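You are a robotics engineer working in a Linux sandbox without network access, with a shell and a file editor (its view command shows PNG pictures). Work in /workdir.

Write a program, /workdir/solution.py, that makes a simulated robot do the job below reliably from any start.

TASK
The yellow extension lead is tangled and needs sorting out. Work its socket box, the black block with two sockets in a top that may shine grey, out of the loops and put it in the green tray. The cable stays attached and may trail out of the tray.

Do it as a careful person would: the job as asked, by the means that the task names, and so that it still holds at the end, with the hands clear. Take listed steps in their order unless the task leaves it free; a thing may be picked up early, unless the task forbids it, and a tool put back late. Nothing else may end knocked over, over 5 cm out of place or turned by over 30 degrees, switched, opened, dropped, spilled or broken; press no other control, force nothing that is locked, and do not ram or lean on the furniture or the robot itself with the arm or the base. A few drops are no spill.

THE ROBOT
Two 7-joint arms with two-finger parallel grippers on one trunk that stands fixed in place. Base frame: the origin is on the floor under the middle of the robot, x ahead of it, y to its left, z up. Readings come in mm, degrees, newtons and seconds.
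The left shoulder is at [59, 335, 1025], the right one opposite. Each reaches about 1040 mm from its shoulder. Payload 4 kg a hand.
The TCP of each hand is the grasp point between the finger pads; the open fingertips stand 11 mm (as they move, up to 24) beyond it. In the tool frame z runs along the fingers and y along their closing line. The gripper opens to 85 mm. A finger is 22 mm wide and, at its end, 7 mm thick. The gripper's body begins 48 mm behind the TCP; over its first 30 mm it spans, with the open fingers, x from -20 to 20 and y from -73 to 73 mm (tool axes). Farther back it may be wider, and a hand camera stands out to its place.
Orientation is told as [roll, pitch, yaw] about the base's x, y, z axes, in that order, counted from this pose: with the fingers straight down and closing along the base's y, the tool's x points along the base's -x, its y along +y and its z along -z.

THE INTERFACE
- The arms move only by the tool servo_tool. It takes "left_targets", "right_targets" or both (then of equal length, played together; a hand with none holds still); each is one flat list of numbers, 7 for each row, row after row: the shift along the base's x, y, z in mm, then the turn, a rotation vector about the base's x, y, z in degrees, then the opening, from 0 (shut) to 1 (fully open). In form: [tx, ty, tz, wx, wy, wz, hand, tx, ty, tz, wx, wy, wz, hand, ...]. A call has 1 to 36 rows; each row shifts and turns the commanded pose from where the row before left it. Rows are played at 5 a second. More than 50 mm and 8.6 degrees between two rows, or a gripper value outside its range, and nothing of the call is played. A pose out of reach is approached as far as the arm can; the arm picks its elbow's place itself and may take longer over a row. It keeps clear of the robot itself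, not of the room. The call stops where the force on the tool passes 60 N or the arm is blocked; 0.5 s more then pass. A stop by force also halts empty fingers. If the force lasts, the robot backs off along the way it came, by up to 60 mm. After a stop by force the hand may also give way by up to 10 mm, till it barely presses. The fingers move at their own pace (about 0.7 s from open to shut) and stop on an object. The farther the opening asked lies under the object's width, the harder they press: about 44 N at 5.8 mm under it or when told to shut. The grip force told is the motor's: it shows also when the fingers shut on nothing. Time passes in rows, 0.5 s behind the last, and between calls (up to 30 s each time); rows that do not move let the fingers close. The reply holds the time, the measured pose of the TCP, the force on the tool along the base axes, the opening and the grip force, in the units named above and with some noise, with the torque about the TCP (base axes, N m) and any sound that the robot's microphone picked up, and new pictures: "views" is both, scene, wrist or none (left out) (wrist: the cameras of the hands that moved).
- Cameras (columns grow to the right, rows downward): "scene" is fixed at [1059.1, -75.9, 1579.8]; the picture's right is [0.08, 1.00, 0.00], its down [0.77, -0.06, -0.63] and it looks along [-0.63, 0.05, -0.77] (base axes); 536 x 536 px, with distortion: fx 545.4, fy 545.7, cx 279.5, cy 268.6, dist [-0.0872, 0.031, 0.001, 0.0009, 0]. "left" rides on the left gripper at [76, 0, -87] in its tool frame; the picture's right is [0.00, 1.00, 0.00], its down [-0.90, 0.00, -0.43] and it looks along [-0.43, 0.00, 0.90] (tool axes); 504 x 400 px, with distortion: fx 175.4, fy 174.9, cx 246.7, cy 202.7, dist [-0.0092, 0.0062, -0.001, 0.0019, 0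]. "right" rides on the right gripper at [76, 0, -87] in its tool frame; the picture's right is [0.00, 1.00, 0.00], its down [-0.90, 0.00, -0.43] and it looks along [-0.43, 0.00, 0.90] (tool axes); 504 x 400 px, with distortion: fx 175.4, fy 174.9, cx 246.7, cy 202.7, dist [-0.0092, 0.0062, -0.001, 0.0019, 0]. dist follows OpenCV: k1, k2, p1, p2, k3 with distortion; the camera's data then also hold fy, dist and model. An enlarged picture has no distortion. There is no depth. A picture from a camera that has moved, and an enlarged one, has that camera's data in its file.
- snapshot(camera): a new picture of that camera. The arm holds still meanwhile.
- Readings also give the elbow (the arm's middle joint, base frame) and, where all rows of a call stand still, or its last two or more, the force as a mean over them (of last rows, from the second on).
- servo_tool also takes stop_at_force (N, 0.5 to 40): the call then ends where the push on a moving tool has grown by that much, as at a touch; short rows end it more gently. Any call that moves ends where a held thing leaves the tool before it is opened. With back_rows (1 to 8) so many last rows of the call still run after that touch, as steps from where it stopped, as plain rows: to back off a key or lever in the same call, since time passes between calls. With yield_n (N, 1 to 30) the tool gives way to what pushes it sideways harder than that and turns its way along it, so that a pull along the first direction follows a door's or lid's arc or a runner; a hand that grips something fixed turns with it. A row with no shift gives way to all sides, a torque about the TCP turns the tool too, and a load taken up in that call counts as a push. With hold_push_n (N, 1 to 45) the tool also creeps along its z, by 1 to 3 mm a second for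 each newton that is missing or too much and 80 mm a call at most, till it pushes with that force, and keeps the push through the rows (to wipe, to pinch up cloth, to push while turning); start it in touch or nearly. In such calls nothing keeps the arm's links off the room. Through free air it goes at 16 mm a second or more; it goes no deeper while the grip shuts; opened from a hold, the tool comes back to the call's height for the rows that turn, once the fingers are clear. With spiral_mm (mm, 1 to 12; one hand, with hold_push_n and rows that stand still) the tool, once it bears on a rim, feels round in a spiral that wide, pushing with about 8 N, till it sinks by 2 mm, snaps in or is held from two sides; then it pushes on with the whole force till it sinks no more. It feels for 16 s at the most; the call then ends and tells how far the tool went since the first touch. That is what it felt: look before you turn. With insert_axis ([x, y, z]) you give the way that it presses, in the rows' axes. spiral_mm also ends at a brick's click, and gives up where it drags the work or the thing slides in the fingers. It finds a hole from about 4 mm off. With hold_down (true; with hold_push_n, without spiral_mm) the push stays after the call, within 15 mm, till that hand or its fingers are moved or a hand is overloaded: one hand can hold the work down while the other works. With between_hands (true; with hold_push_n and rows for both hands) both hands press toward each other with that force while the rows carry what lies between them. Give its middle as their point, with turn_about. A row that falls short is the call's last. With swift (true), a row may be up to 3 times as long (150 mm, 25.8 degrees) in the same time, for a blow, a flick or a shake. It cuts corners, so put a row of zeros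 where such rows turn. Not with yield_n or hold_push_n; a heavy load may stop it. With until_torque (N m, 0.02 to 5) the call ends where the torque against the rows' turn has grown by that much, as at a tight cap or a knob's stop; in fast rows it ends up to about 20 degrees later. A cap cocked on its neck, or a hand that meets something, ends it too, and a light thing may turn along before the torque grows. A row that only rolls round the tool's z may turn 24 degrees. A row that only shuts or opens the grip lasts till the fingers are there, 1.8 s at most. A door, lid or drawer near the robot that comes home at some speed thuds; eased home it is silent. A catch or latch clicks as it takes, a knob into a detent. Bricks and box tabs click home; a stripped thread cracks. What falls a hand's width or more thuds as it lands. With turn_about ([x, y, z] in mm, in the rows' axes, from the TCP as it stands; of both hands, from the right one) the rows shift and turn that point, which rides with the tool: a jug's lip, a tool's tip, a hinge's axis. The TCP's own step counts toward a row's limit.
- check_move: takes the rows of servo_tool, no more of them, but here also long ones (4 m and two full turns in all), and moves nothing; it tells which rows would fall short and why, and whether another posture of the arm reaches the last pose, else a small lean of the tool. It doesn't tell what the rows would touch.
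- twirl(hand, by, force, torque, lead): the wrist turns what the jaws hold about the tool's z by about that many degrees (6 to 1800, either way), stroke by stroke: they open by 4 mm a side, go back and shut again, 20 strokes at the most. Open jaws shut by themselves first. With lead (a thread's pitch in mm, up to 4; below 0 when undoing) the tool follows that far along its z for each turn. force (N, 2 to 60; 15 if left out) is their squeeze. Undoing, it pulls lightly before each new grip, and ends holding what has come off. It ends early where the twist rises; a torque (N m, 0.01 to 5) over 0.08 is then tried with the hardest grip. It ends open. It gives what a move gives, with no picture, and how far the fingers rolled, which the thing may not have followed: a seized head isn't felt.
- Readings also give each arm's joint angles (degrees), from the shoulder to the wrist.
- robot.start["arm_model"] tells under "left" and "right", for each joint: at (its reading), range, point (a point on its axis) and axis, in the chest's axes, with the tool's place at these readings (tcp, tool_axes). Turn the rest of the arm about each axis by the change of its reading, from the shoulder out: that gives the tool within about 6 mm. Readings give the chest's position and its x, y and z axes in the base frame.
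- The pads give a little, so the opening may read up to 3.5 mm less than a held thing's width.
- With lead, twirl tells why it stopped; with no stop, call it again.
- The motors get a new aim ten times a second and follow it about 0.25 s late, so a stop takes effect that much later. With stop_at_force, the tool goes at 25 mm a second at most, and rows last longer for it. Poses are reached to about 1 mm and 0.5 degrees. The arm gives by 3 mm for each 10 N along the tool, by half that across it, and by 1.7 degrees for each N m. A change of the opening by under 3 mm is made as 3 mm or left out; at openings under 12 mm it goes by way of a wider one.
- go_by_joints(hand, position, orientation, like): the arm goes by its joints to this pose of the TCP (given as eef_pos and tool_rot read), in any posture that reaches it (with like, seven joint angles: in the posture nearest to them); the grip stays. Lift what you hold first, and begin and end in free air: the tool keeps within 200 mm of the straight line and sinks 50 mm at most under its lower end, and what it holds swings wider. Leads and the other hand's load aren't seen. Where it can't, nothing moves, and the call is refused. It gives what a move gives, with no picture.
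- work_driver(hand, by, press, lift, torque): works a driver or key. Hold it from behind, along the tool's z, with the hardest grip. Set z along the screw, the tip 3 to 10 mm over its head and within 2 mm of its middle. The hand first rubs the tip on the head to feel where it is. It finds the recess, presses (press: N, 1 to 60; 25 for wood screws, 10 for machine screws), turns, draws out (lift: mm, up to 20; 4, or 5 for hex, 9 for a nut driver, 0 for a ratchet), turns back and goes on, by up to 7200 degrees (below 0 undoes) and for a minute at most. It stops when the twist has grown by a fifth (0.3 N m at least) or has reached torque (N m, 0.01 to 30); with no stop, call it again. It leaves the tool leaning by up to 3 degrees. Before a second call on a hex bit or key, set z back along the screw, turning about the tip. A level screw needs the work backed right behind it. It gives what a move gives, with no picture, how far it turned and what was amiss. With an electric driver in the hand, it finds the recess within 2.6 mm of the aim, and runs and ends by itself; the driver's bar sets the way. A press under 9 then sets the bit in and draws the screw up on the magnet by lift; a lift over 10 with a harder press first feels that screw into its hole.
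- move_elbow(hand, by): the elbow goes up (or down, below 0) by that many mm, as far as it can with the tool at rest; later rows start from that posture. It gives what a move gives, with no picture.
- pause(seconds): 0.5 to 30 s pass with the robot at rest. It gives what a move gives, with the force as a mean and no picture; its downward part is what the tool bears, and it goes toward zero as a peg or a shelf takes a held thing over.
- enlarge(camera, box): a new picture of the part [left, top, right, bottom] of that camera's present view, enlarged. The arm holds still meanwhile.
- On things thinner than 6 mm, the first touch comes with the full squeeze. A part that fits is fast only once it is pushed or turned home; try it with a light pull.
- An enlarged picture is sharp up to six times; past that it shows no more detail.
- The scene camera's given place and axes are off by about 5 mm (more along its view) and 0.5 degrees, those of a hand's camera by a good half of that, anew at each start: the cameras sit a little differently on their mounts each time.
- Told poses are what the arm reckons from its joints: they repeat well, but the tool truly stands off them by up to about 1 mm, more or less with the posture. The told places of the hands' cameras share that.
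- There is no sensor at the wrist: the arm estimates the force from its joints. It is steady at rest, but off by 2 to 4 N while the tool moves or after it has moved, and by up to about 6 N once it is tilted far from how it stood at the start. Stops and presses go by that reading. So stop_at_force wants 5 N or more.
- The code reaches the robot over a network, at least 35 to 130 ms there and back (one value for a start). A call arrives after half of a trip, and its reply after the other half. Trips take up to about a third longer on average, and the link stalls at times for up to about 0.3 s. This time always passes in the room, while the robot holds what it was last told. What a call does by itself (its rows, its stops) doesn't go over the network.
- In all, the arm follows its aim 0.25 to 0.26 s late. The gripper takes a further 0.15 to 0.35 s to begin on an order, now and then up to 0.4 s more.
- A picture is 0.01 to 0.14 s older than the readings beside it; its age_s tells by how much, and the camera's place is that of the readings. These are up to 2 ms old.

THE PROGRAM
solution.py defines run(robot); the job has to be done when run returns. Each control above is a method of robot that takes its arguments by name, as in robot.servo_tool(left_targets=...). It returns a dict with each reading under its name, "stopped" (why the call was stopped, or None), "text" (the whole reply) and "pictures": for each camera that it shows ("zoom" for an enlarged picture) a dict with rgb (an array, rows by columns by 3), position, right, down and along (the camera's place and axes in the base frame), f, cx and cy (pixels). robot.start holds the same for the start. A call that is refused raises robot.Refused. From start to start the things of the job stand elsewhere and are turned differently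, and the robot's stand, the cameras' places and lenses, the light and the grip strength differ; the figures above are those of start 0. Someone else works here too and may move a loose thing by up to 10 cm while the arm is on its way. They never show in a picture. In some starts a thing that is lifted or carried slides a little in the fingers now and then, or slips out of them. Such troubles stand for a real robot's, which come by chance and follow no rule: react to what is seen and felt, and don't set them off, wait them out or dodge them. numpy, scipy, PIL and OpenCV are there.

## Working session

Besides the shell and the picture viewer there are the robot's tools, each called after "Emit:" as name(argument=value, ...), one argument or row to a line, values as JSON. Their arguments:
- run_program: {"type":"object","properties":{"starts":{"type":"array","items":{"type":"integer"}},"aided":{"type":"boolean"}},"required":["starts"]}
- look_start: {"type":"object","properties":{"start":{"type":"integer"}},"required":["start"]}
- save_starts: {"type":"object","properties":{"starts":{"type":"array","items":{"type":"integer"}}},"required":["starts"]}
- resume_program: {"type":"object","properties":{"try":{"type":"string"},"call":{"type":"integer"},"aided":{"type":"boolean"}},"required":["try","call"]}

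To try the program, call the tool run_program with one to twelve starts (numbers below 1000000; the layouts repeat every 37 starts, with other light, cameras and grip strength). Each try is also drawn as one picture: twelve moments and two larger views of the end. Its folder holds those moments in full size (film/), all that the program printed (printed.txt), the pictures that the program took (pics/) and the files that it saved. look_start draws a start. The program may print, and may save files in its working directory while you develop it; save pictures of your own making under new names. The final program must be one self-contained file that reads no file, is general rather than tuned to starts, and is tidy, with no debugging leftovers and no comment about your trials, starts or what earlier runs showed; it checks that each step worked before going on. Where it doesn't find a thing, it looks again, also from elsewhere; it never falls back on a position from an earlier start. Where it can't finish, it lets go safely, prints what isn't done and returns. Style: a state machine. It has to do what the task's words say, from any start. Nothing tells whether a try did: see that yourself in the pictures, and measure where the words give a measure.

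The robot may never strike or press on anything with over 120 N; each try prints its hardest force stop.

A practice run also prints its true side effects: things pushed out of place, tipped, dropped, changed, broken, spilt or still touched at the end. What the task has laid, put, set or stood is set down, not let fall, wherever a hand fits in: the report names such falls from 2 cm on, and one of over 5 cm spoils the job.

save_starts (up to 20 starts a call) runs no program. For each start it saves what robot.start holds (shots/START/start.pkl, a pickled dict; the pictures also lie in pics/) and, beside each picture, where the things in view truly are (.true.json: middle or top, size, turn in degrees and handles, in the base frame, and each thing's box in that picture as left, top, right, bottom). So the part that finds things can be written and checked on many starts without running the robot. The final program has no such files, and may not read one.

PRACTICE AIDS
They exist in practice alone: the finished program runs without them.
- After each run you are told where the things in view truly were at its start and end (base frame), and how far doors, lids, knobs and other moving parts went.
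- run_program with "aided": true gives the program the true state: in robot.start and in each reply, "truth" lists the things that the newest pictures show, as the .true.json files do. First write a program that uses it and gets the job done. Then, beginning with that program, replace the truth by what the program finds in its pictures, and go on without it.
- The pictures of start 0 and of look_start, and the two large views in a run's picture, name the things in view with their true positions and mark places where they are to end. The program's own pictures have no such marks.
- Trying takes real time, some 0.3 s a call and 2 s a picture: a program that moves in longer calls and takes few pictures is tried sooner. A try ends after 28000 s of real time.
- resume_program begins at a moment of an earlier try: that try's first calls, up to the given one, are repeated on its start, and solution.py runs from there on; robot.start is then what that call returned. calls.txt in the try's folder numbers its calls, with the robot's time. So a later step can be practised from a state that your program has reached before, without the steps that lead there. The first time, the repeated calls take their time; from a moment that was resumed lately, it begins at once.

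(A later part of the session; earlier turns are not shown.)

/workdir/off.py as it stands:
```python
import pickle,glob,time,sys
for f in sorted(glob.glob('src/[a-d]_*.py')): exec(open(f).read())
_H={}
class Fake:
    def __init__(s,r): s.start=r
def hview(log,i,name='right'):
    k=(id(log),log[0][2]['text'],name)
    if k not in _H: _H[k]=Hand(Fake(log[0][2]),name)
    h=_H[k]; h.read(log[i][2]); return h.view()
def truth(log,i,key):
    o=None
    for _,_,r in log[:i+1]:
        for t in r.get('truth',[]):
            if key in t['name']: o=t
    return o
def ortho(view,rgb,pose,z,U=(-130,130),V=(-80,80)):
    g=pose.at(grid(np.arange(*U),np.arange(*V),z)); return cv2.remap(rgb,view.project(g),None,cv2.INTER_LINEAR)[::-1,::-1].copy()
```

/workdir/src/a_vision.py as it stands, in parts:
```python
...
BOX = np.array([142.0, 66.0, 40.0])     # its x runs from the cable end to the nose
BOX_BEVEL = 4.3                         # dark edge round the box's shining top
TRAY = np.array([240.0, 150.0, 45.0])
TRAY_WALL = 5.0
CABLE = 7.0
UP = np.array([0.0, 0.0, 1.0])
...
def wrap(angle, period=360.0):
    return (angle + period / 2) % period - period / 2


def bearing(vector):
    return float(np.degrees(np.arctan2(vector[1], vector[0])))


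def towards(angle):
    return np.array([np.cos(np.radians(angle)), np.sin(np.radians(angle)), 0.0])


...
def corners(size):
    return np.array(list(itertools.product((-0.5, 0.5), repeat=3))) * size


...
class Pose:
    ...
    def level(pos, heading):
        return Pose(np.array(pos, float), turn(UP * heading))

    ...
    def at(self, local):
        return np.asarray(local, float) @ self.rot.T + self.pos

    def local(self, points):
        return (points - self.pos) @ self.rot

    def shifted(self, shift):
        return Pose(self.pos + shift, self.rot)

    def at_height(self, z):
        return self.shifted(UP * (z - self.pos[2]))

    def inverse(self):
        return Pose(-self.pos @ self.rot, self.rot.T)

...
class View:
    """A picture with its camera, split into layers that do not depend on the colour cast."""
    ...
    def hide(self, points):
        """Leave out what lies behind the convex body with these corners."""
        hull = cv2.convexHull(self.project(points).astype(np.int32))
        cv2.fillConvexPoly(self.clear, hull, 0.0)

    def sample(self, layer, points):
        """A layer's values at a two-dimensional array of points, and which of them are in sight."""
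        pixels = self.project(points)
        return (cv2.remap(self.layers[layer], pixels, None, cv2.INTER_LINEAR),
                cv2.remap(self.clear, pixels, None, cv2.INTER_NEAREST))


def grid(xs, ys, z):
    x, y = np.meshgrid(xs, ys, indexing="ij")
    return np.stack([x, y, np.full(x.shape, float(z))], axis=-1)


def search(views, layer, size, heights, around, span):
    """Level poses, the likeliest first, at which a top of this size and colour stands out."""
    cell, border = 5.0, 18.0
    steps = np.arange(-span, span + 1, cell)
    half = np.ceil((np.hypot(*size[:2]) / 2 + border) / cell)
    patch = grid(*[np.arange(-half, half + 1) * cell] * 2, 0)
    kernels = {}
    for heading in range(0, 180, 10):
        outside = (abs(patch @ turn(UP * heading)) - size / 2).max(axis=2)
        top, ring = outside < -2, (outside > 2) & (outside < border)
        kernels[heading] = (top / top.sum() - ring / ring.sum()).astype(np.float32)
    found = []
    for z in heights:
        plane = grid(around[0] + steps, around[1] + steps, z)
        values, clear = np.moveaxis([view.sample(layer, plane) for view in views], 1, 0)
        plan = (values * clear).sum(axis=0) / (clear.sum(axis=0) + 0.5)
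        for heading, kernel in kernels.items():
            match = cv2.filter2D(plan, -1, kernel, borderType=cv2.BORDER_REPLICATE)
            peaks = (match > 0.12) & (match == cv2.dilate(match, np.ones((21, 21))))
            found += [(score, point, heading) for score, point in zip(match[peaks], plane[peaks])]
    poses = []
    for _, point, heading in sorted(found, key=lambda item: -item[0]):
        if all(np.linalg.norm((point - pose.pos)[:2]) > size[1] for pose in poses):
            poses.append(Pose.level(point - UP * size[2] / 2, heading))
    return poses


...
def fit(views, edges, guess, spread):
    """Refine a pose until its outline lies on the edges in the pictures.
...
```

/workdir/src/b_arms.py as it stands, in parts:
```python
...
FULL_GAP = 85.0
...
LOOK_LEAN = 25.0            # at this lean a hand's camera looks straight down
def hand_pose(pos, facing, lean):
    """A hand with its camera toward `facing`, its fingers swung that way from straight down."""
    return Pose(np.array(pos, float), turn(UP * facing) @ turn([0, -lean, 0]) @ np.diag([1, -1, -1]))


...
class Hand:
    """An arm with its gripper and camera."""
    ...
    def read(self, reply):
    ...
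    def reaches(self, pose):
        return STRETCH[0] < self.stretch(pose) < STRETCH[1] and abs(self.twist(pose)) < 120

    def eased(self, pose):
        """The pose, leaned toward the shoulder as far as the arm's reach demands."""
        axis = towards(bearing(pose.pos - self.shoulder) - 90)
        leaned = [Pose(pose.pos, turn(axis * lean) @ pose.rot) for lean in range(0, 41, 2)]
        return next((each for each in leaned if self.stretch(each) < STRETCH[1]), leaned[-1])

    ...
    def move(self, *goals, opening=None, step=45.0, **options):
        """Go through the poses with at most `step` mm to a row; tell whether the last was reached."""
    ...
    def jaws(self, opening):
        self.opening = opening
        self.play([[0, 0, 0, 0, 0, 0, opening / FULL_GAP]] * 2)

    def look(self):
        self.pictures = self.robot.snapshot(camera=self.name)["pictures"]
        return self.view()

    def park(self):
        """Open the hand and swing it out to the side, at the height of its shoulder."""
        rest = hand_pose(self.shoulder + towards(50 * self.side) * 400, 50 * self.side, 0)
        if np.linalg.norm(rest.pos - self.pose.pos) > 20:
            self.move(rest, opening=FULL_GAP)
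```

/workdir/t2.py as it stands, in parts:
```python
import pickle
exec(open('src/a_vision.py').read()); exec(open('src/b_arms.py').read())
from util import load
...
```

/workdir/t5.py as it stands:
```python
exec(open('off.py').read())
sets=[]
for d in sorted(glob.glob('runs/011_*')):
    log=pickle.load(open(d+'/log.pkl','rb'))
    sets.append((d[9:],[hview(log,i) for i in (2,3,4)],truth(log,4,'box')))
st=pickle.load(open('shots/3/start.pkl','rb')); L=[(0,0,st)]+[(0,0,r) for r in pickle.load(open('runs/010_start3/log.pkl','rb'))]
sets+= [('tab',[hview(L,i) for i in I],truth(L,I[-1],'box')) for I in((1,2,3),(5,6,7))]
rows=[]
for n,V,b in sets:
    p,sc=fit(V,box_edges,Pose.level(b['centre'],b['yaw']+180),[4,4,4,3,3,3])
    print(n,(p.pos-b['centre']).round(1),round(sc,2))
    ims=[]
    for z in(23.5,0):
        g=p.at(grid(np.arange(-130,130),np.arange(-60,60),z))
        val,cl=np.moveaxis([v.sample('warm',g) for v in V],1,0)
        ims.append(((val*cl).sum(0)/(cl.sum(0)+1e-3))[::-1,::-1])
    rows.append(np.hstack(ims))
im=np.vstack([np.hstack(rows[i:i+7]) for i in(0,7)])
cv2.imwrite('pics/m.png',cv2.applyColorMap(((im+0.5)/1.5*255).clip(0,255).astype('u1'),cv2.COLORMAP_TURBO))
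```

View /workdir/pics/m.png

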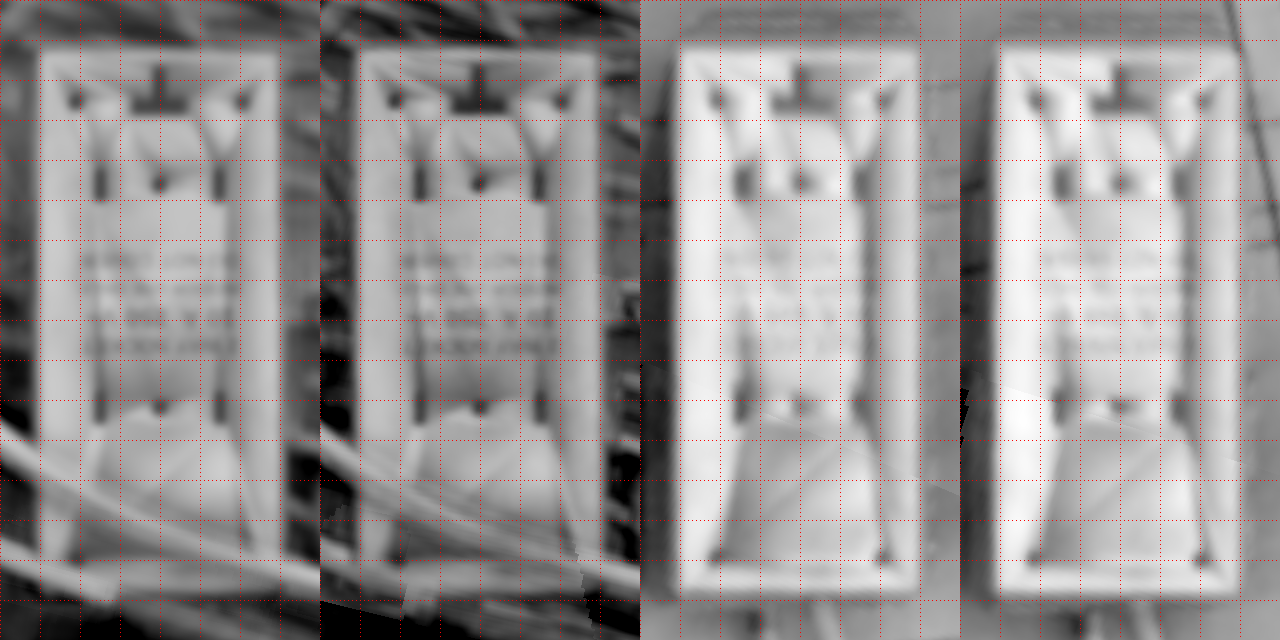

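```bash
cd /workdir && git mv src/b_arms.py src/c_arms.py 2>/dev/null || mv src/b_arms.py src/c_arms.py
python - <<'E'
s=open('src/a_vision.py').read()
s=s.replace('''TRAY = np.array([240''','''BOX_SLOTS = np.array([[(u, v, BOX[2] / 2) for v in (-15, 0, 15)] for u in (-22, 34)])
TRAY = np.array([240''')
s=s.replace('''def search(views''','''def blend(views, layer, points, doubt=0.01):
    """A layer's mean over the views that have each point in sight."""
    values, clear = np.moveaxis([view.sample(layer, points) for view in views], 1, 0)
    return (values * clear).sum(axis=0) / (clear.sum(axis=0) + doubt)


def search(views''')
s=s.replace('''        values, clear = np.moveaxis([view.sample(layer, plane) for view in views], 1, 0)
        plan = (values * clear).sum(axis=0) / (clear.sum(axis=0) + 0.5)
''','''        plan = blend(views, layer, plane, doubt=0.5)
''')
open('src/a_vision.py','w').write(s)
E
cat > src/b_find.py <<'E'


# ---------------------------------------------------------------- finding the things

def find_tray(views, around, span, rim_heights):
    for guess in search(views, "green", TRAY, rim_heights, around, span)[:3]:
        tray, score = fit(views, tray_edges, guess, [12, 12, 12, 0, 0, 6])
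        print("tray", tray.pos.round(), round(tray.heading), round(score, 2))  #DEV
        if score > 0.35:
            return tray
    return None


def slot_darkness(views, box):
    """How much darker the top is at its slots than where they would be with the ends swapped."""
    total = count = 0.0
    for view in views:
        slots, clear = view.sample("light", box.at(BOX_SLOTS))
        swapped, also_clear = view.sample("light", box.at(BOX_SLOTS * [-1, -1, 1]))
        total += ((swapped - slots) * clear * also_clear).sum()
        count += (clear * also_clear).sum()
    return total / (count + 1)


def find_box(views, around, top_heights):
    for guess in search(views, "grey", BOX, top_heights, around, 220)[:4]:
        box, score = fit(views, box_edges, guess, [6, 6, 8, 5, 5, 5])
        darkness = slot_darkness(views, box)
        print("box", box.pos.round(), round(box.heading), round(box.tilt), round(score, 2), round(darkness, 2))  #DEV
        if score > 0.5 and abs(darkness) > 0.15:
            return box if darkness > 0 else box @ Pose.level([0, 0, 0], 180)
    return None


def strands_on(views, box):
    """Points (along, across) of the box's top that have cable lying on them."""
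    top = grid(np.arange(-64, 65), np.arange(-26, 27), (BOX[2] + CABLE) / 2)
    warm = blend(views, "warm", box.at(top))
    cable = ((warm > np.percentile(warm, 30) + 0.28) & (warm != 0)).astype(np.uint8)
    return top[cv2.morphologyEx(cable, cv2.MORPH_OPEN, np.ones((3, 5)), borderValue=0) > 0][:, :2]


def pinch_place(strands):
    """Where beside the box, in its frame, the strands can be pinched, and which way they run there."""
    across = np.unique(strands[:, 1])
    front = np.array([strands[strands[:, 1] == v, 0].max() for v in across]) - CABLE / 2
    side = -1.0 if np.polyfit(across, front, 1)[0] > 0 else 1.0  # where they lie farthest back
    near = side * across >= np.median(side * across)
    slope = np.clip(np.polyfit(across[near], front[near], 1)[0], -0.7, 0.7)
    v = side * (BOX[1] / 2 + 20)
    u = front[near].mean() + slope * (v - across[near].mean()) - 1.3 * CABLE
    return np.array([u, v, BOX[2] / 2 + 1]), bearing(-side * np.array([slope, 1.0]))


def lies_in(box, tray):
    points = tray.local(box.at(corners(BOX)))
    over_floor = points[:, 2] + TRAY[2] / 2 - TRAY_WALL
    return (abs(points[:, :2]) < TRAY[:2] / 2 + 2).all() and over_floor.min() < 14 and box.tilt < 18
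E
cat > src/d_job.py <<'E'


# ---------------------------------------------------------------- the job

class State(Enum):
    SURVEY = auto()
    INSPECT = auto()
    UNLOOP = auto()
    GRASP = auto()
    CARRY = auto()
    AIM = auto()
    SET_DOWN = auto()
    DONE = auto()
    GIVE_UP = auto()


MOST_VISITS = {State.SURVEY: 6, State.INSPECT: 25, State.UNLOOP: 6, State.GRASP: 9,
               State.CARRY: 16, State.AIM: 16, State.SET_DOWN: 10}
VANTAGES = ((-10, 480), (25, 420), (-25, 400))      # outward bearing and distance from a shoulder
CLOSE_LOOKS = ((-150, 40, 120), (-70, -60, 110), (-10, 45, 110))
CARRY_HEIGHT = TRAY[2] + BOX[2] / 2 + 32            # of the box's middle over the table


class Job:
    def __init__(self, robot):
        self.robot = robot
        self.hands = [Hand(robot, "right"), Hand(robot, "left")]
        self.hand = self.hands[0]
        self.visits = Counter()
        self.tray = self.box = None
        self.sightings = []     # places where the box may be, still to be inspected
        self.strands = None     # what lies on the box
        self.tangle = None      # where the cable leads
        self.held = None        # the box's pose in the frame of the hand that holds it
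        self.spot = None        # where the box is to be set down

    def run(self):
        state = State.SURVEY
        while state not in (State.DONE, State.GIVE_UP):
            self.visits[state] += 1
            print(state.name)
            if self.visits[state] > MOST_VISITS[state]:
                print("This step has been tried too often.")
                state = State.GIVE_UP
                continue
            try:
                state = getattr(self, state.name.lower())()
            except self.robot.Refused as refusal:
                print("The robot refused a move:", refusal)
                state = State.GIVE_UP
        getattr(self, state.name.lower())()

    # -------- states

    def survey(self):
        """Find the tray and sight the box from afar; from new places each time."""
        if self.visits[State.SURVEY] == 1:
            scene = self.robot.start["pictures"]["scene"]
        else:
            angle, distance = VANTAGES[(self.visits[State.SURVEY] - 2) % len(VANTAGES)]
            for hand in (self.hand, self.other_hand):
                facing = angle * hand.side
                hand.move(hand_pose(hand.shoulder + towards(facing) * distance, facing, 35),
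                          opening=FULL_GAP, views="wrist")
            scene = self.robot.snapshot(camera="scene")["pictures"]["scene"]
        views = [View(scene)] + [hand.view() for hand in self.hands]
        ahead = (550, 0)
        self.tray = find_tray(views, ahead, 650, np.arange(640, 900, 25))
        if self.tray is None:
            return State.SURVEY
        tops = self.table + np.array([40, 60])
        self.sightings = [pose.pos for pose in search(views, "grey", BOX, tops, ahead, 650)
                          if self.can_inspect(pose.pos)][:3]
        return State.INSPECT if self.sightings else State.SURVEY

    def inspect(self):
        """Look at the box from close by and decide what it needs."""
        place = self.sightings.pop(0)
        if not self.hand.reaches(self.close_looks(self.hand, place)[-1]):
            self.hand = self.other_hand
        self.other_hand.park()
        views = []
        for pose in self.close_looks(self.hand, place):
            self.hand.move(pose, opening=FULL_GAP, views="wrist")
            views.append(self.hand.view())
        self.box = find_box(views, place, self.table + np.arange(30, 81, 10))
        if self.box is None:
            return State.INSPECT if self.sightings else State.SURVEY
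        if self.tangle is None:
            self.tangle = self.box.pos
        self.strands = strands_on(views, self.box)
        print("strands", len(self.strands), len(self.strands) and (self.strands.min(0), self.strands.max(0)))  #DEV
        if np.linalg.norm(self.box.pos - self.tray.pos) < 150:
            for view in views:
                view.hide(self.box.at(corners(BOX + 4)))
            if not self.update_tray(views):
                return State.SURVEY
            if lies_in(self.box, self.tray):
                return State.DONE
        return State.UNLOOP if (self.strands[:, 0] < 30).sum() > 40 else State.GRASP

    def unloop(self):
        """Pinch the strands that lie on the box, lift them over its nose and lay them down there."""
        hand, box = self.hand, Pose.level(self.box.pos, self.box.heading)
        (u, v, z), facing = pinch_place(self.strands)
        print("pinch", u, v, z, facing)  #DEV
        square, nose = np.sign(facing) * 90, BOX[0] / 2

        def beside(along, height, facing):
            return hand.eased(box @ hand_pose([along, v, z + height], facing, 0))

        self.sightings = [box.pos]
        hand.move(beside(u, 75, facing), opening=51)
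        hand.move(beside(u, 40, facing), step=20)
        if hand.move(beside(u, 0, facing), step=10, stop_at_force=10):
            hand.jaws(0)
        if hand.opening == 0 and 1.5 < hand.gap < 4 * CABLE:
            hand.move(beside(u + 3, 50, facing), beside((u + nose + 60) / 2, 60, facing),
                      beside(nose + 60, 50, square), beside(nose + 40, -8, square), step=12)
            hand.jaws(34)
            hand.move(beside(nose + 14, -14, square), opening=FULL_GAP, step=10)
            hand.move(beside(nose - 10, 80, square), step=12)
        else:
            hand.jaws(51)
            hand.move(beside(u, 80, facing), step=12)
        return State.INSPECT

    def grasp(self):
        """Take the box by its long sides, in a way that also reaches the tray, and lift it."""
        self.sightings = [self.box.pos]
        choice = self.choose_grip()
        if choice is None:
            print("The socket box is out of reach.")
            return State.GIVE_UP
        hand, grip = choice
        if hand is not self.hand:
            self.hand = hand
            return State.INSPECT
        pose = self.box @ grip
        hand.move(pose.shifted(UP * 100), pose.shifted(UP * 55), opening=FULL_GAP, views="wrist")
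        box, score = fit([hand.view()], box_edges, self.box, [3, 3, 1, 1, 1, 2])
        print("recheck", (box.pos - self.box.pos).round(1), round(score, 2))  #DEV
        if score < 0.45 or np.linalg.norm(box.pos - self.box.pos) > 8:
            return State.INSPECT
        pose = box @ grip
        if hand.move(pose, step=10, stop_at_force=10):
            hand.jaws(0)
        if not self.holding:
            self.let_go()
            return State.INSPECT
        self.held = grip.inverse()
        self.move_box(Pose.level(box.pos, box.heading).at_height(self.table + CARRY_HEIGHT + 25), step=10)
        return State.CARRY if self.holding else self.lost()

    def carry(self):
        """Bring the box, nose first, over the near end of the tray."""
        spot = self.tray_spot() or self.handover_spot()
        if spot is None:
            print("There is no place within reach to set the socket box down.")
            return State.GIVE_UP
        self.spot = spot
        height = self.table + CARRY_HEIGHT
        path = [(spot @ Pose.level([-130, 0, 0], 0)).at_height(height)]
        corner, box = self.bench_corner(), self.hand.pose @ self.held
        if corner.local(box.pos)[0] < -150:
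            path[:0] = [(corner @ Pose.level([-120, 0, 0], 0)).at_height(box.pos[2]), corner.at_height(height)]
        self.move_box(*path, step=18, views="wrist")
        return State.AIM if self.holding else self.lost()

    def aim(self):
        """See how the box sits in the fingers and where the tray stands now."""
        view, before = self.held_view(), self.tray
        if lies_in(self.spot, before):
            if not self.update_tray([view]):
                scene = View(self.robot.snapshot(camera="scene")["pictures"]["scene"])
                self.update_tray([view, scene, self.other_hand.look()])
                return State.CARRY
            self.spot = self.tray_spot()
            if self.spot is None or np.linalg.norm(self.tray.pos - before.pos) > 35:
                return State.CARRY
        return State.SET_DOWN

    def set_down(self):
        """Lower the box until it is borne, and let go only if it has come all the way down."""
        spot = self.spot
        self.move_box(spot.shifted(UP * (TRAY[2] + 8)), step=15)
        if self.holding:
            self.move_box(spot.shifted(-UP * 15), step=5, stop_at_force=8, views="wrist")
        if not self.holding:
            return self.lost()
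        touched = self.hand.stopped
        self.held_view()
        box = self.hand.pose @ self.held
        if not touched or box.pos[2] > spot.pos[2] + 18:
            self.move_box(spot.at_height(self.table + CARRY_HEIGHT), step=15)
            return State.CARRY
        self.let_go()
        self.sightings = [box.pos]
        return State.INSPECT

    def done(self):
        self.hand.park()
        print("The socket box is out of the loops and lies in the tray.")

    def give_up(self):
        if self.holding:
            self.hand.move(self.hand.pose.at_height(self.table + 10), step=5, stop_at_force=8)
        self.let_go()
        print("Not done: the socket box has not been seen to lie in the green tray.")

    # -------- helpers

    @property
    def other_hand(self):
        return self.hands[self.hand is self.hands[0]]

    @property
    def table(self):
        return self.tray.pos[2] - TRAY[2] / 2

    @property
    def holding(self):
        return self.hand.opening == 0 and abs(self.hand.gap - BOX[1]) < 3.6

    @staticmethod
    def close_looks(hand, place):
        frame = Pose.level(place, bearing(place - hand.shoulder))
        return [hand.eased(frame @ hand_pose(offset, 0, LOOK_LEAN)) for offset in CLOSE_LOOKS]

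    def can_inspect(self, place):
        return any(all(map(hand.reaches, self.close_looks(hand, place))) for hand in self.hands)

    def update_tray(self, views):
        tray = find_tray(views, self.tray.pos, 300, [self.table + TRAY[2]])
        self.tray = tray or self.tray
        return tray is not None

    def tray_spots(self):
        """Poses of the box in the tray, those with the cable end toward the tangle first.

        The nose goes near a wall, which leaves the cable most room to rise over the rim.
        """
        spots = []
        for end, skew in itertools.product((0, 180), (-14, -7, 0, 7, 14)):
            length = np.ptp(Pose.level([0, 0, 0], skew).at(corners(BOX))[:, 0])
            place = [(TRAY[0] - length) / 2 - TRAY_WALL - 12, 0, (BOX[2] - TRAY[2]) / 2 + TRAY_WALL]
            spots.append(self.tray @ Pose.level([0, 0, 0], end) @ Pose.level(place, skew))
        away = bearing(self.tray.pos - self.tangle)
        return sorted(spots, key=lambda spot: abs(wrap(spot.heading - away)))

    def tray_spot(self):
        return next(filter(self.can_put, self.tray_spots()), None)

    def handover_spot(self):
        """A place on the table, short of the tray, from which the other hand can take over."""
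        heading = bearing(self.tray.pos - self.bench_corner().pos)
        spots = [Pose.level(self.tray.pos - towards(heading) * short, heading + skew)
                 .at_height(self.table + BOX[2] / 2)
                 for short in (240, 290, 340) for skew in (0, -25, 25, -50, 50)]
        return next(filter(self.can_put, spots), None)

    def bench_corner(self):
        """The box follows the bench sideways up to here, so that it is not carried over the floor."""
        sideways = np.array([0, np.clip(self.tray.pos[1] - self.tangle[1], -290, 290), 0])
        return Pose.level(self.tangle + sideways - [20, 0, 0], np.sign(sideways[1]) * 75)

    def can_put(self, spot):
        return self.hand.reaches(spot @ self.held.inverse())

    def choose_grip(self):
        """A hand and its pose on the box; if possible one that can also put the box in the tray."""
        spots, choices = self.tray_spots(), []
        for hand, facing, lean in itertools.product(self.hands, (0, 180), (35, 45, 20)):
            grip = hand_pose(towards(facing) * -8 + UP * 4, facing, lean)
            if hand.reaches(self.box @ grip):
                sagged = hand_pose(grip.pos, facing, lean - 5)
                rank = next((i for i, spot in enumerate(spots) if hand.reaches(spot @ sagged)), 100)
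                cost = rank + 20 * (hand is not self.hand) + abs(lean - 35) / 4
                choices.append((cost, len(choices), hand, grip))
        return min(choices)[2:] if choices else None

    def move_box(self, *poses, **options):
        return self.hand.move(*[self.hand.eased(pose @ self.held.inverse()) for pose in poses], **options)

    def held_view(self):
        """Measure the box's seat in the fingers; give the hand's view with the box left out."""
        view = self.hand.view()
        box, score = fit([view], box_edges, self.hand.pose @ self.held, [8, 1, 10, 1, 8, 1])
        print("held", box.pos.round(), round(box.heading), round(box.tilt), round(score, 2))  #DEV
        if score > 0.45:
            self.held = self.hand.pose.inverse() @ box
        view.hide((self.hand.pose @ self.held).at(corners(BOX + 4)))
        return view

    def let_go(self):
        self.hand.jaws(FULL_GAP)
        pose = self.hand.pose
        self.hand.move(pose.shifted(UP * 70 - pose.rot[:, 2] * 40), step=15)

    def lost(self):
        print("The socket box slipped out of the fingers.")
        box = self.hand.pose @ self.held
        self.sightings = [box.at_height(self.table + BOX[2]).pos]
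        self.let_go()
        return State.INSPECT


def run(robot):
    Job(robot).run()
E
cat > mk.sh <<'E'
#!/bin/bash
# mk.sh dev | final
cd /workdir
if [ "$1" = final ]; then cat src/[a-d]_*.py | grep -v '#DEV' > solution.py; else cat src/[a-d]_*.py $2 src/z_harness.py > solution.py; fi
python -c "import ast;ast.parse(open('solution.py').read())"; wc -l solution.py
E
chmod +x mk.sh; ./mk.sh dev
cat > t7.py <<'E'
exec(open('t5.py').read().split('rows=[]')[0])
for n,V,b in sets:
    p=find_box(V,b['centre'],720+np.arange(30,81,10)); s=strands_on(V,p)
    print(n,len(s),len(s) and pinch_place(s))
E
python t7.py
```

```text
798 solution.py
box [ 685. -225.  755.] 23 3 0.8 0.68
start0 551 (array([-82.31143671, -53.        ,  21.        ]), 68.23478493682668)
box [ 684. -225.  755.] 23 3 0.79 0.65
start1 574 (array([-81.03426943, -53.        ,  21.        ]), 68.99296669721069)
box [ 735. -223.  756.] 23 3 0.76 0.59
start10 592 (array([-80.57191697, -53.        ,  21.        ]), 69.75893242795924)
box [ 734. -226.  755.] 23 3 0.82 0.65
start11 581 (array([-81.23858364, -53.        ,  21.        ]), 69.75893242795928)
box [ 736. -223.  757.] 23 3 0.8 0.69
start12 491 (array([-80.08473748, -53.        ,  21.        ]), 71.94365213919227)
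box [ 731. -224.  753.] 23 3 0.78 0.71
start16 307 (array([-82.55848596, -53.        ,  21.        ]), 72.48280232799311)
box [ 734. -224.  756.] 23 4 0.76 0.56
start17 511 (array([-83.4970289, -53.       ,  21.       ]), 66.91971918740344)
box [ 683. -275.  753.] 23 4 0.82 0.7
start19 572 (array([-83.43190883, -53.        ,  21.        ]), 67.9036883703396)
box [ 733. -225.  755.] 23 2 0.81 0.59
start2 602 (array([-79.9015873, -53.       ,  21.       ]), 70.75047412731821)
box [ 733. -221.  757.] 23 2 0.86 0.48
start5 641 (array([-78.23247863, -53.        ,  21.        ]), 70.47036058522488)
box [ 684. -224.  755.] 23 3 0.76 0.55
start7 573 (array([-80.83809524, -53.        ,  21.        ]), 69.14554196042162)
box [ 732. -324.  754.] 23 2 0.78 0.61
start8 303 (array([-83.17142857, -53.        ,  21.        ]), 71.97527647876146)
box [599. 172. 743.] 83 1 0.83 0.48
tab 0 0
box [626. 188. 742.] 78 0 0.82 0.52
tab 0 0
```

```bash
cd /workdir && sed -i 's/- 1.3 \* CABLE/- CABLE/; s/30) + 0.28/30) + 0.22/' src/b_find.py && python t7.py | grep -v ^box | cut -c1-50 && ./mk.sh dev
```

```text
start0 629 (array([-78.41982092, -53.        ,  21
start1 629 (array([-78.57488807, -53.        ,  21
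start10 650 (array([-77.77065527, -53.        ,  2
start11 649 (array([-78.47191697, -53.        ,  2
start12 611 (array([-76.84839235, -53.        ,  2
start16 424 (array([-79.69006919, -53.        ,  2
start17 626 (array([-80.22364672, -53.        ,  2
start19 650 (array([-79.1975987, -53.       ,  21.
start2 658 (array([-77.49104599, -53.        ,  21
start5 700 (array([-76.11416361, -53.        ,  21
start7 650 (array([-77.497151, -53.      ,  21.   
start8 463 (array([-84.07956858, -53.        ,  21
tab 0 0
tab 0 0
798 solution.py
```

Emit:
run_program(
  starts=[0,2,11,19],
  aided=true,
)

```text
start 0: the program ran to its end; ended at 81 s after 28 calls; force stops 0; side effects: none; picture: runs/012_start0/film.png
truly, at the start (base frame, mm): black socket box middle [683.0, -224.0, 754.0], turned -157.0 degrees; pale green tray middle [424.0, 194.0, 742.0], turned -148.0 degrees; cream plug of the power strip middle [686.0, 465.0, 743.0], turned -139.0 degrees; long orange lead middle [722.0, -283.0, 730.0]; white power strip middle [841.0, 217.0, 740.0], turned -82.0 degrees; grey and orange lead of the power strip middle [845.0, 282.0, 735.0]
truly, at the end (base frame, mm): black socket box middle [449.0, 206.0, 755.0], turned -137.0 degrees; pale green tray middle [424.0, 188.0, 742.0], turned -146.0 degrees
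 r [784, -241, 760] [6, -2, -67] [1, 1, 1] 85.1 [-2, 74, -35, 37, 36, 69, 94] 
        T  box [673.0, -228.0, 754.0] 23 175
   #12 t=36.1 r [761, -250, 856] [4, -1, -67] [1, -1, 0] 85.1 [-2, 66, -36, 36, 33, 80, 95] 
INSPECT
   #13 t=40.0 r [529, -212, 874] [0, 25, -170] [2, 0, 1] 85.1 [15, 24, 0, 120, 13, 11, -18] 
   #14 t=42.0 r [626, -295, 864] [0, 25, -170] [1, 1, 0] 85.1 [-8, 34, -13, 105, 12, 18, -2] 
   #15 t=43.3 r [667, -181, 864] [0, 25, -170] [2, 1, 0] 85.1 [12, 38, -5, 94, 12, 23, -15] 
box [ 675. -228.  756.] 23 6 0.89 0.68
strands 0 0
GRASP
   #16 t=46.4 r [667, -233, 814] [0, 40, -156] [1, 1, 0] 85.1 [-8, 44, -15, 111, 21, -13, 2] 
recheck [0.5 0.3 0.4] 0.88
   #17 t=49.3 r [667, -231, 760] [1, 41, -156] [1, 0, 1] 85.1 [-5, 51, -11, 111, 19, -21, 4] 
   #18 t=51.5 r [667, -231, 760] [1, 41, -156] [2, 1, 0] 67.0 [-4, 51, -10, 111, 19, -21, 4] 
        T  box [673.0, -229.0, 754.0] 23 175
   #19 t=54.6 r [668, -231, 845] [0, 35, -157] [1, 1, -1] 67.0 [-10, 41, -20, 105, 21, 3, 1] 
        T  box [673.0, -229.0, 839.0] 23 178
CARRY
   #20 t=62.2 r [350, 108, 821] [0, 35, -134] [2, 1, -2] 65.9 [72, 36, 14, 125, -6, -14, -10] 
        T  box [354.0, 112.0, 812.0] 46 174
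AIM
held [355. 112. 813.] 47 7 0.51
tray [424. 192. 745.] 33 0.84
SET_DOWN
   #21 t=65.5 r [442, 203, 809] [-3, 28, -135] [1, 0, -1] 65.9 [58, 46, 4, 93, -2, 13, -8] 
        T  box [444.0, 206.0, 800.0] 46 177
   #22 t=68.7 r [441, 203, 756] [-2, 28, -135] [1, 2, 2] 65.9 [58, 52, 4, 93, -2, 8, -8] stopped in row 13 (right hand): the force on the tool changed by as much as was asked; the commanded pose now 
        T  box [444.0, 207.0, 747.0] 46 177
        T tray [424.0, 191.0, 742.0] 33 0
held [448. 210. 745.] 45 4 0.82
   #23 t=70.3 r [442, 204, 755] [-3, 28, -135] [2, 1, -1] 85.1 [57, 52, 3, 93, -2, 7, -8] 
        T  box [449.0, 206.0, 755.0] 43 171
        T tray [424.0, 188.0, 742.0] 34 0
   #24 t=72.6 r [430, 189, 862] [-3, 28, -135] [2, 1, 1] 85.1 [58, 39, 4, 95, -2, 18, -8] 
INSPECT
   #25 t=73.7 r [327, 111, 865] [0, 25, -126] [1, 1, 0] 85.1 [64, 28, 5, 116, 2, 12, -8] 
   #26 t=74.9 r [457, 119, 855] [0, 25, -126] [1, 1, 1] 85.1 [42, 37, -7, 99, 2, 20, 6] 
   #27 t=76.2 r [406, 228, 855] [0, 25, -126] [2, 1, 0] 85.1 [60, 42, 2, 87, 2, 26, -7] 
box [450. 207. 756.] 43 7 0.89 0.56
strands 0 0
tray [424. 188. 744.] 34 0.88
   #28 t=81.3 r [312, -641, 1025] [0, 0, 130] [2, 0, 1] 85.1 [-4, 23, 68, 96, -22, 77, 25] 
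The socket box is out of the loops and lies in the tray.

start 2: the program ran to its end; ended at 125 s after 52 calls; force stops 2, the hardest at 65 N; side effects: green tray was pushed out of place; picture: runs/012_start2/film.png
truly, at the start (base frame, mm): black socket box middle [733.0, -224.0, 754.0], turned -157.0 degrees; pale green tray middle [561.0, 144.0, 742.0], turned -102.0 degrees; tool drawer middle [453.0, 294.0, 606.0], slid to 0.0 (shut 0.0, open 260.0); cream plug of the power strip middle [736.0, 465.0, 743.0], turned -139.0 degrees; long orange lead middle [772.0, -283.0, 730.0]
truly, at the end (base frame, mm): black socket box middle [622.0, 58.0, 768.0], turned -112.0 degrees; pale green tray middle [611.0, 61.0, 742.0], turned -59.0 degrees; cream plug of the power strip middle [735.0, 465.0, 742.0], turned -140.0 degrees
truly, parts that move: tool drawer slides from 0 (shut) to 260 (open) mm: 0 at the start, 0 to 0 on the way, 0 at the end
5.3 [12, 62, -31, 76, 26, 33, 23] 
        T  box [623.0, 56.0, 768.0] 67 161
        T tray [610.0, 60.0, 742.0] 121 0
   #32 t=85.6 r [608, 24, 849] [0, 21, -112] [2, 0, 0] 85.3 [9, 52, -35, 77, 22, 41, 25] 
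INSPECT
   #33 t=87.3 r [473, -2, 805] [0, 25, -146] [2, 0, -1] 85.3 [41, 36, 2, 116, 16, 3, -21] 
   #34 t=88.5 r [596, -40, 794] [0, 25, -146] [1, -2, 1] 85.3 [19, 45, -12, 99, 19, 13, -9] 
   #35 t=89.7 r [586, 80, 795] [0, 25, -146] [2, -2, -2] 85.3 [36, 49, -4, 87, 16, 20, -19] 
        T  box [622.0, 59.0, 767.0] 68 162
        T tray [611.0, 61.0, 742.0] 121 0
box [645.  44. 713.] 61 8 0.32 -0.03
box [661. 218. 688.] 160 5 0.27 -0.05
box [704. 268. 646.] 95 11 0.15 -0.01
box [709.  90. 673.] 129 16 0.16 -0.03
SURVEY
   #36 t=93.2 r [530, -251, 1024] [0, 35, -170] [3, 0, 0] 85.3 [1, 5, -8, 118, -1, 23, 2] 
        T  box [622.0, 58.0, 768.0] 68 162
   #37 t=96.3 l [531, 250, 1026] [0, 35, 170] [0, -1, 0] 85.3 [0, 5, -11, 117, 2, 24, -2] 
tray [567. 129. 703.] 55 0.1
tray [643.  -9. 708.] 55 0.07
tray [1204. -580.  701.] 159 0.19
SURVEY
   #39 t=100.4 r [437, -510, 1024] [0, 35, 155] [2, 0, 0] 85.3 [-15, -4, 10, 126, 1, 23, 0] 
   #40 t=102.4 l [440, 514, 1024] [1, 35, -155] [-1, -1, 3] 85.3 [-18, -3, 9, 126, -3, 22, 4] 
tray [621.   4. 635.] 47 0.13
tray [499. 189. 616.] 65 0.08
tray [755. -31. 795.] 49 0.07
SURVEY
   #42 t=106.7 r [419, -166, 1025] [0, 35, -155] [4, -1, 0] 85.3 [10, -7, -12, 128, -6, 24, 6] 
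   #43 t=109.0 l [423, 165, 1025] [-1, 35, 155] [2, -2, 2] 85.3 [7, -6, -15, 127, -6, 24, 7] 
tray [611. 145. 700.] 32 0.2
tray [677.  42. 731.] 31 0.25
tray [1142. -429.  730.] 154 0.28
SURVEY
   #45 t=112.5 r [529, -250, 1025] [0, 35, -170] [2, -1, -1] 85.3 [4, 4, -5, 118, 0, 23, 2] 
   #46 t=114.0 l [533, 252, 1024] [0, 35, 170] [0, 0, 0] 85.3 [1, 5, -8, 117, 0, 23, 0] 
tray [564. 129. 703.] 56 0.1
tray [643.  -7. 703.] 55 0.07
tray [1191. -575.  681.] 158 0.19
SURVEY
   #48 t=118.1 r [437, -512, 1023] [0, 35, 155] [2, -1, 1] 85.3 [-12, -4, 14, 126, 1, 22, 0] 
   #49 t=120.2 l [440, 512, 1025] [0, 35, -155] [0, -1, 1] 85.3 [-16, -4, 10, 126, 0, 23, 1] 
tray [620.   3. 635.] 46 0.14
tray [501. 190. 615.] 64 0.07
tray [749. -33. 796.] 45 0.07
SURVEY
This step has been tried too often.
   #51 t=122.4 r [437, -512, 1024] [0, 35, 155] [1, -1, 1] 85.3 [-12, -4, 14, 126, 1, 22, 0] 
   #52 t=124.6 r [416, -502, 1126] [0, 35, 155] [2, -1, 0] 85.3 [-16, -13, 8, 113, 3, 44, -2] 
Not done: the socket box has not been seen to lie in the green tray.

start 11: the program ran to its end; ended at 123 s after 45 calls; force stops 0; side effects: none; picture: runs/012_start11/film.png
truly, at the start (base frame, mm): black socket box middle [733.0, -224.0, 754.0], turned -157.0 degrees; pale green tray middle [464.0, 358.0, 742.0], turned 172.0 degrees; cream plug of the power strip middle [736.0, 465.0, 743.0], turned -139.0 degrees; grey and orange lead of the power strip middle [895.0, 282.0, 735.0]; white power strip middle [891.0, 217.0, 740.0], turned -82.0 degrees
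truly, at the end (base frame, mm): black socket box middle [487.0, 358.0, 758.0], turned -172.0 degrees; pale green tray middle [462.0, 355.0, 742.0], turned 173.0 degrees
9] [0, 25, -176] [0, -1, -1] 85.2 [27, 14, 21, 141, 21, 2, -33] 
   #32 t=89.9 l [474, 408, 870] [0, 25, -176] [0, -2, 0] 85.2 [-26, 20, -15, 131, 3, 5, 7] 
box [488. 366. 760.] 10 20 0.9 0.58
strands 0 0
tray [464. 357. 746.] 173 0.88
GRASP
   #33 t=92.4 l [480, 366, 818] [21, 18, -163] [2, 1, 0] 85.2 [-49, 37, -38, 128, -6, 4, 14] 
recheck [-0.3  0.2  1. ] 0.89
   #34 t=95.3 l [480, 367, 765] [22, 17, -163] [2, 0, 0] 85.2 [-46, 46, -34, 129, -5, -4, 15] 
   #35 t=97.3 l [480, 367, 765] [22, 17, -163] [2, 0, 0] 67.2 [-46, 46, -34, 129, -5, -4, 15] 
        T  box [486.0, 365.0, 758.0] 9 156
   #36 t=99.7 l [480, 365, 850] [0, 20, -170] [2, -2, -1] 67.2 [5, 22, 10, 128, -8, 9, 1] 
        T  box [487.0, 366.0, 843.0] 10 177
CARRY
   #37 t=106.5 l [377, 342, 830] [0, 20, -173] [2, -1, -2] 67.2 [-52, 54, -86, 145, 92, 62, -104] 
   !! left hand out of reach, approached as far as the arm can: row 7 (row 7: joint 4 at its end (1 is at the shoulder); short by 10.0 mm and 0.0 degrees)
        T  box [384.0, 343.0, 823.0] 7 177
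AIM
held [387. 343. 820.] 8 3 0.44
tray [462. 356. 743.] 172 0.84
SET_DOWN
   #38 t=109.0 l [481, 352, 801] [0, 20, -174] [2, 0, -1] 67.2 [-49, 62, -77, 129, 97, 61, -89] 
        T  box [488.0, 353.0, 794.0] 6 177
   #39 t=111.8 l [480, 352, 761] [0, 20, -174] [1, 0, 3] 66.8 [-47, 67, -72, 130, 106, 62, -95] stopped in row 11 (left hand): the force on the tool changed by as much as was asked; the commanded pose now l
        T  box [487.0, 353.0, 753.0] 7 173
        T tray [462.0, 355.0, 742.0] -7 0
held [492. 354. 750.] 6 0 0.83
   #40 t=113.3 l [480, 352, 759] [0, 20, -174] [1, -1, 2] 85.2 [-47, 68, -72, 130, 106, 62, -95] 
        T  box [487.0, 358.0, 758.0] 8 163
   #41 t=115.4 l [466, 350, 867] [0, 20, -174] [1, -1, -1] 85.2 [-54, 54, -87, 128, 83, 62, -83] 
INSPECT
   #42 t=117.6 l [375, 377, 869] [0, 23, -176] [0, -1, -1] 85.2 [-71, 38, -86, 145, 88, 41, -85] 
   !! left hand out of reach, approached as far as the arm can: row 3 (row 3: joint 4 at its end (1 is at the shoulder); short by 37.0 mm and 2.0 degrees)
   #43 t=118.8 l [425, 290, 860] [0, 25, -178] [2, -1, 0] 85.2 [-41, 40, -76, 139, 92, 49, -104] 
   #44 t=120.0 l [480, 399, 860] [0, 25, -178] [1, -1, 0] 85.2 [-62, 46, -74, 130, 90, 42, -74] 
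box [488. 360. 759.] 8 11 0.91 0.57
strands 0 0
tray [463. 355. 742.] 173 0.9
   #45 t=123.0 l [320, 639, 1026] [0, 0, -130] [2, 0, 0] 85.2 [-98, 41, -88, 92, 41, 88, -42] 
The socket box is out of the loops and lies in the tray.

start 19: the program ran to its end; ended at 152 s after 68 calls; force stops 2, the hardest at 87 N; side effects: green tray was pushed out of place; green tray is still touched; picture: runs/012_start19/film.png
truly, at the start (base frame, mm): black socket box middle [683.0, -274.0, 754.0], turned -157.0 degrees; pale green tray middle [329.0, 19.0, 742.0], turned -96.0 degrees; long orange lead middle [722.0, -333.0, 730.0]
truly, at the end (base frame, mm): black socket box middle [439.0, 3.0, 740.0], turned -108.0 degrees; pale green tray middle [240.0, -138.0, 748.0], turned -72.0 degrees; tool drawer middle [403.0, 244.0, 606.0], slid to 0.0 (shut 0.0, open 260.0); long orange lead middle [714.0, -293.0, 720.0]
truly, parts that move: tool drawer slides from 0 (shut) to 260 (open) mm: 0 at the start, 0 to 0 on the way, 0 at the end
 arm can: row 1 (row 1: joint 2, 6 at its end (1 is at the shoulder); short by 3.0 mm and 4.0 degrees)
        T  box [408.0, -35.0, 768.0] 32 170
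        T tray [239.0, -137.0, 745.0] 106 20
AIM
held [437. -18. 774.] 22 18 0.59
        T  box [407.0, -35.0, 767.0] 31 170
        T tray [238.0, -138.0, 745.0] 107 20
        T  box [408.0, -35.0, 767.0] 32 169
        T tray [238.0, -137.0, 745.0] 107 20
tray [ 158. -157.  693.] 21 0.22
tray [ 215. -272.  700.] 60 0.08
CARRY
   #60 t=144.9 r [412, -29, 798] [63, 82, -86] [11, 4, 7] 66.0 [-4, 125, -48, 140, 50, -116, 101] 
   !! right hand out of reach, approached as far as the arm can: row 1 (row 1: joint 2, 6 at its end (1 is at the shoulder); short by 4.0 mm and 8.0 degrees)
        T  box [409.0, -34.0, 767.0] 32 168
        T tray [240.0, -137.0, 745.0] 107 19
AIM
held [442. -16. 777.] 19 25 0.36
        T  box [409.0, -35.0, 767.0] 32 168
        T  box [410.0, -34.0, 767.0] 31 168
        T tray [241.0, -135.0, 745.0] 107 18
tray [ 164. -153.  697.] 21 0.22
tray [ 216. -274.  698.] 63 0.09
CARRY
   #63 t=146.6 r [412, -29, 797] [63, 82, -87] [12, 6, 4] 66.0 [-4, 125, -49, 139, 50, -117, 101] 
   !! right hand out of reach, approached as far as the arm can: row 1 (row 1: joint 2, 6 at its end (1 is at the shoulder); short by 4.0 mm and 8.0 degrees)
        T  box [410.0, -35.0, 767.0] 31 168
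        T tray [241.0, -137.0, 745.0] 107 18
AIM
held [447. -16. 773.] 12 42 0.46
        T tray [241.0, -136.0, 745.0] 107 18
        T  box [411.0, -34.0, 766.0] 32 166
tray [ 168. -151.  691.] 23 0.2
tray [ 217. -273.  699.] 62 0.09
CARRY
This step has been tried too often.
   #66 t=148.6 r [415, -28, 797] [62, 82, -87] [5, 1, 4] 66.0 [-4, 125, -49, 139, 50, -116, 100] stopped in row 2 (right hand): the force on the tool changed by as much as was asked; the commanded pose now l
        T  box [414.0, -34.0, 766.0] 32 166
        T tray [242.0, -136.0, 745.0] 107 18
   #67 t=150.9 r [416, -28, 797] [61, 82, -88] [0, -3, 2] 85.1 [-4, 125, -49, 139, 49, -116, 100] 
        T  box [439.0, 3.0, 740.0] 72 180
        T tray [242.0, -136.0, 744.0] 107 19
   #68 t=151.9 r [412, -32, 810] [63, 82, -86] [7, 2, 4] 85.1 [-4, 126, -50, 141, 51, -117, 104] 
   !! right hand out of reach, approached as far as the arm can: row 2 (row 2: joint 2, 6 at its end (1 is at the shoulder); short by 13.0 mm and 0.0 degrees)
        T tray [240.0, -138.0, 748.0] 108 21
Not done: the socket box has not been seen to lie in the green tray.
```

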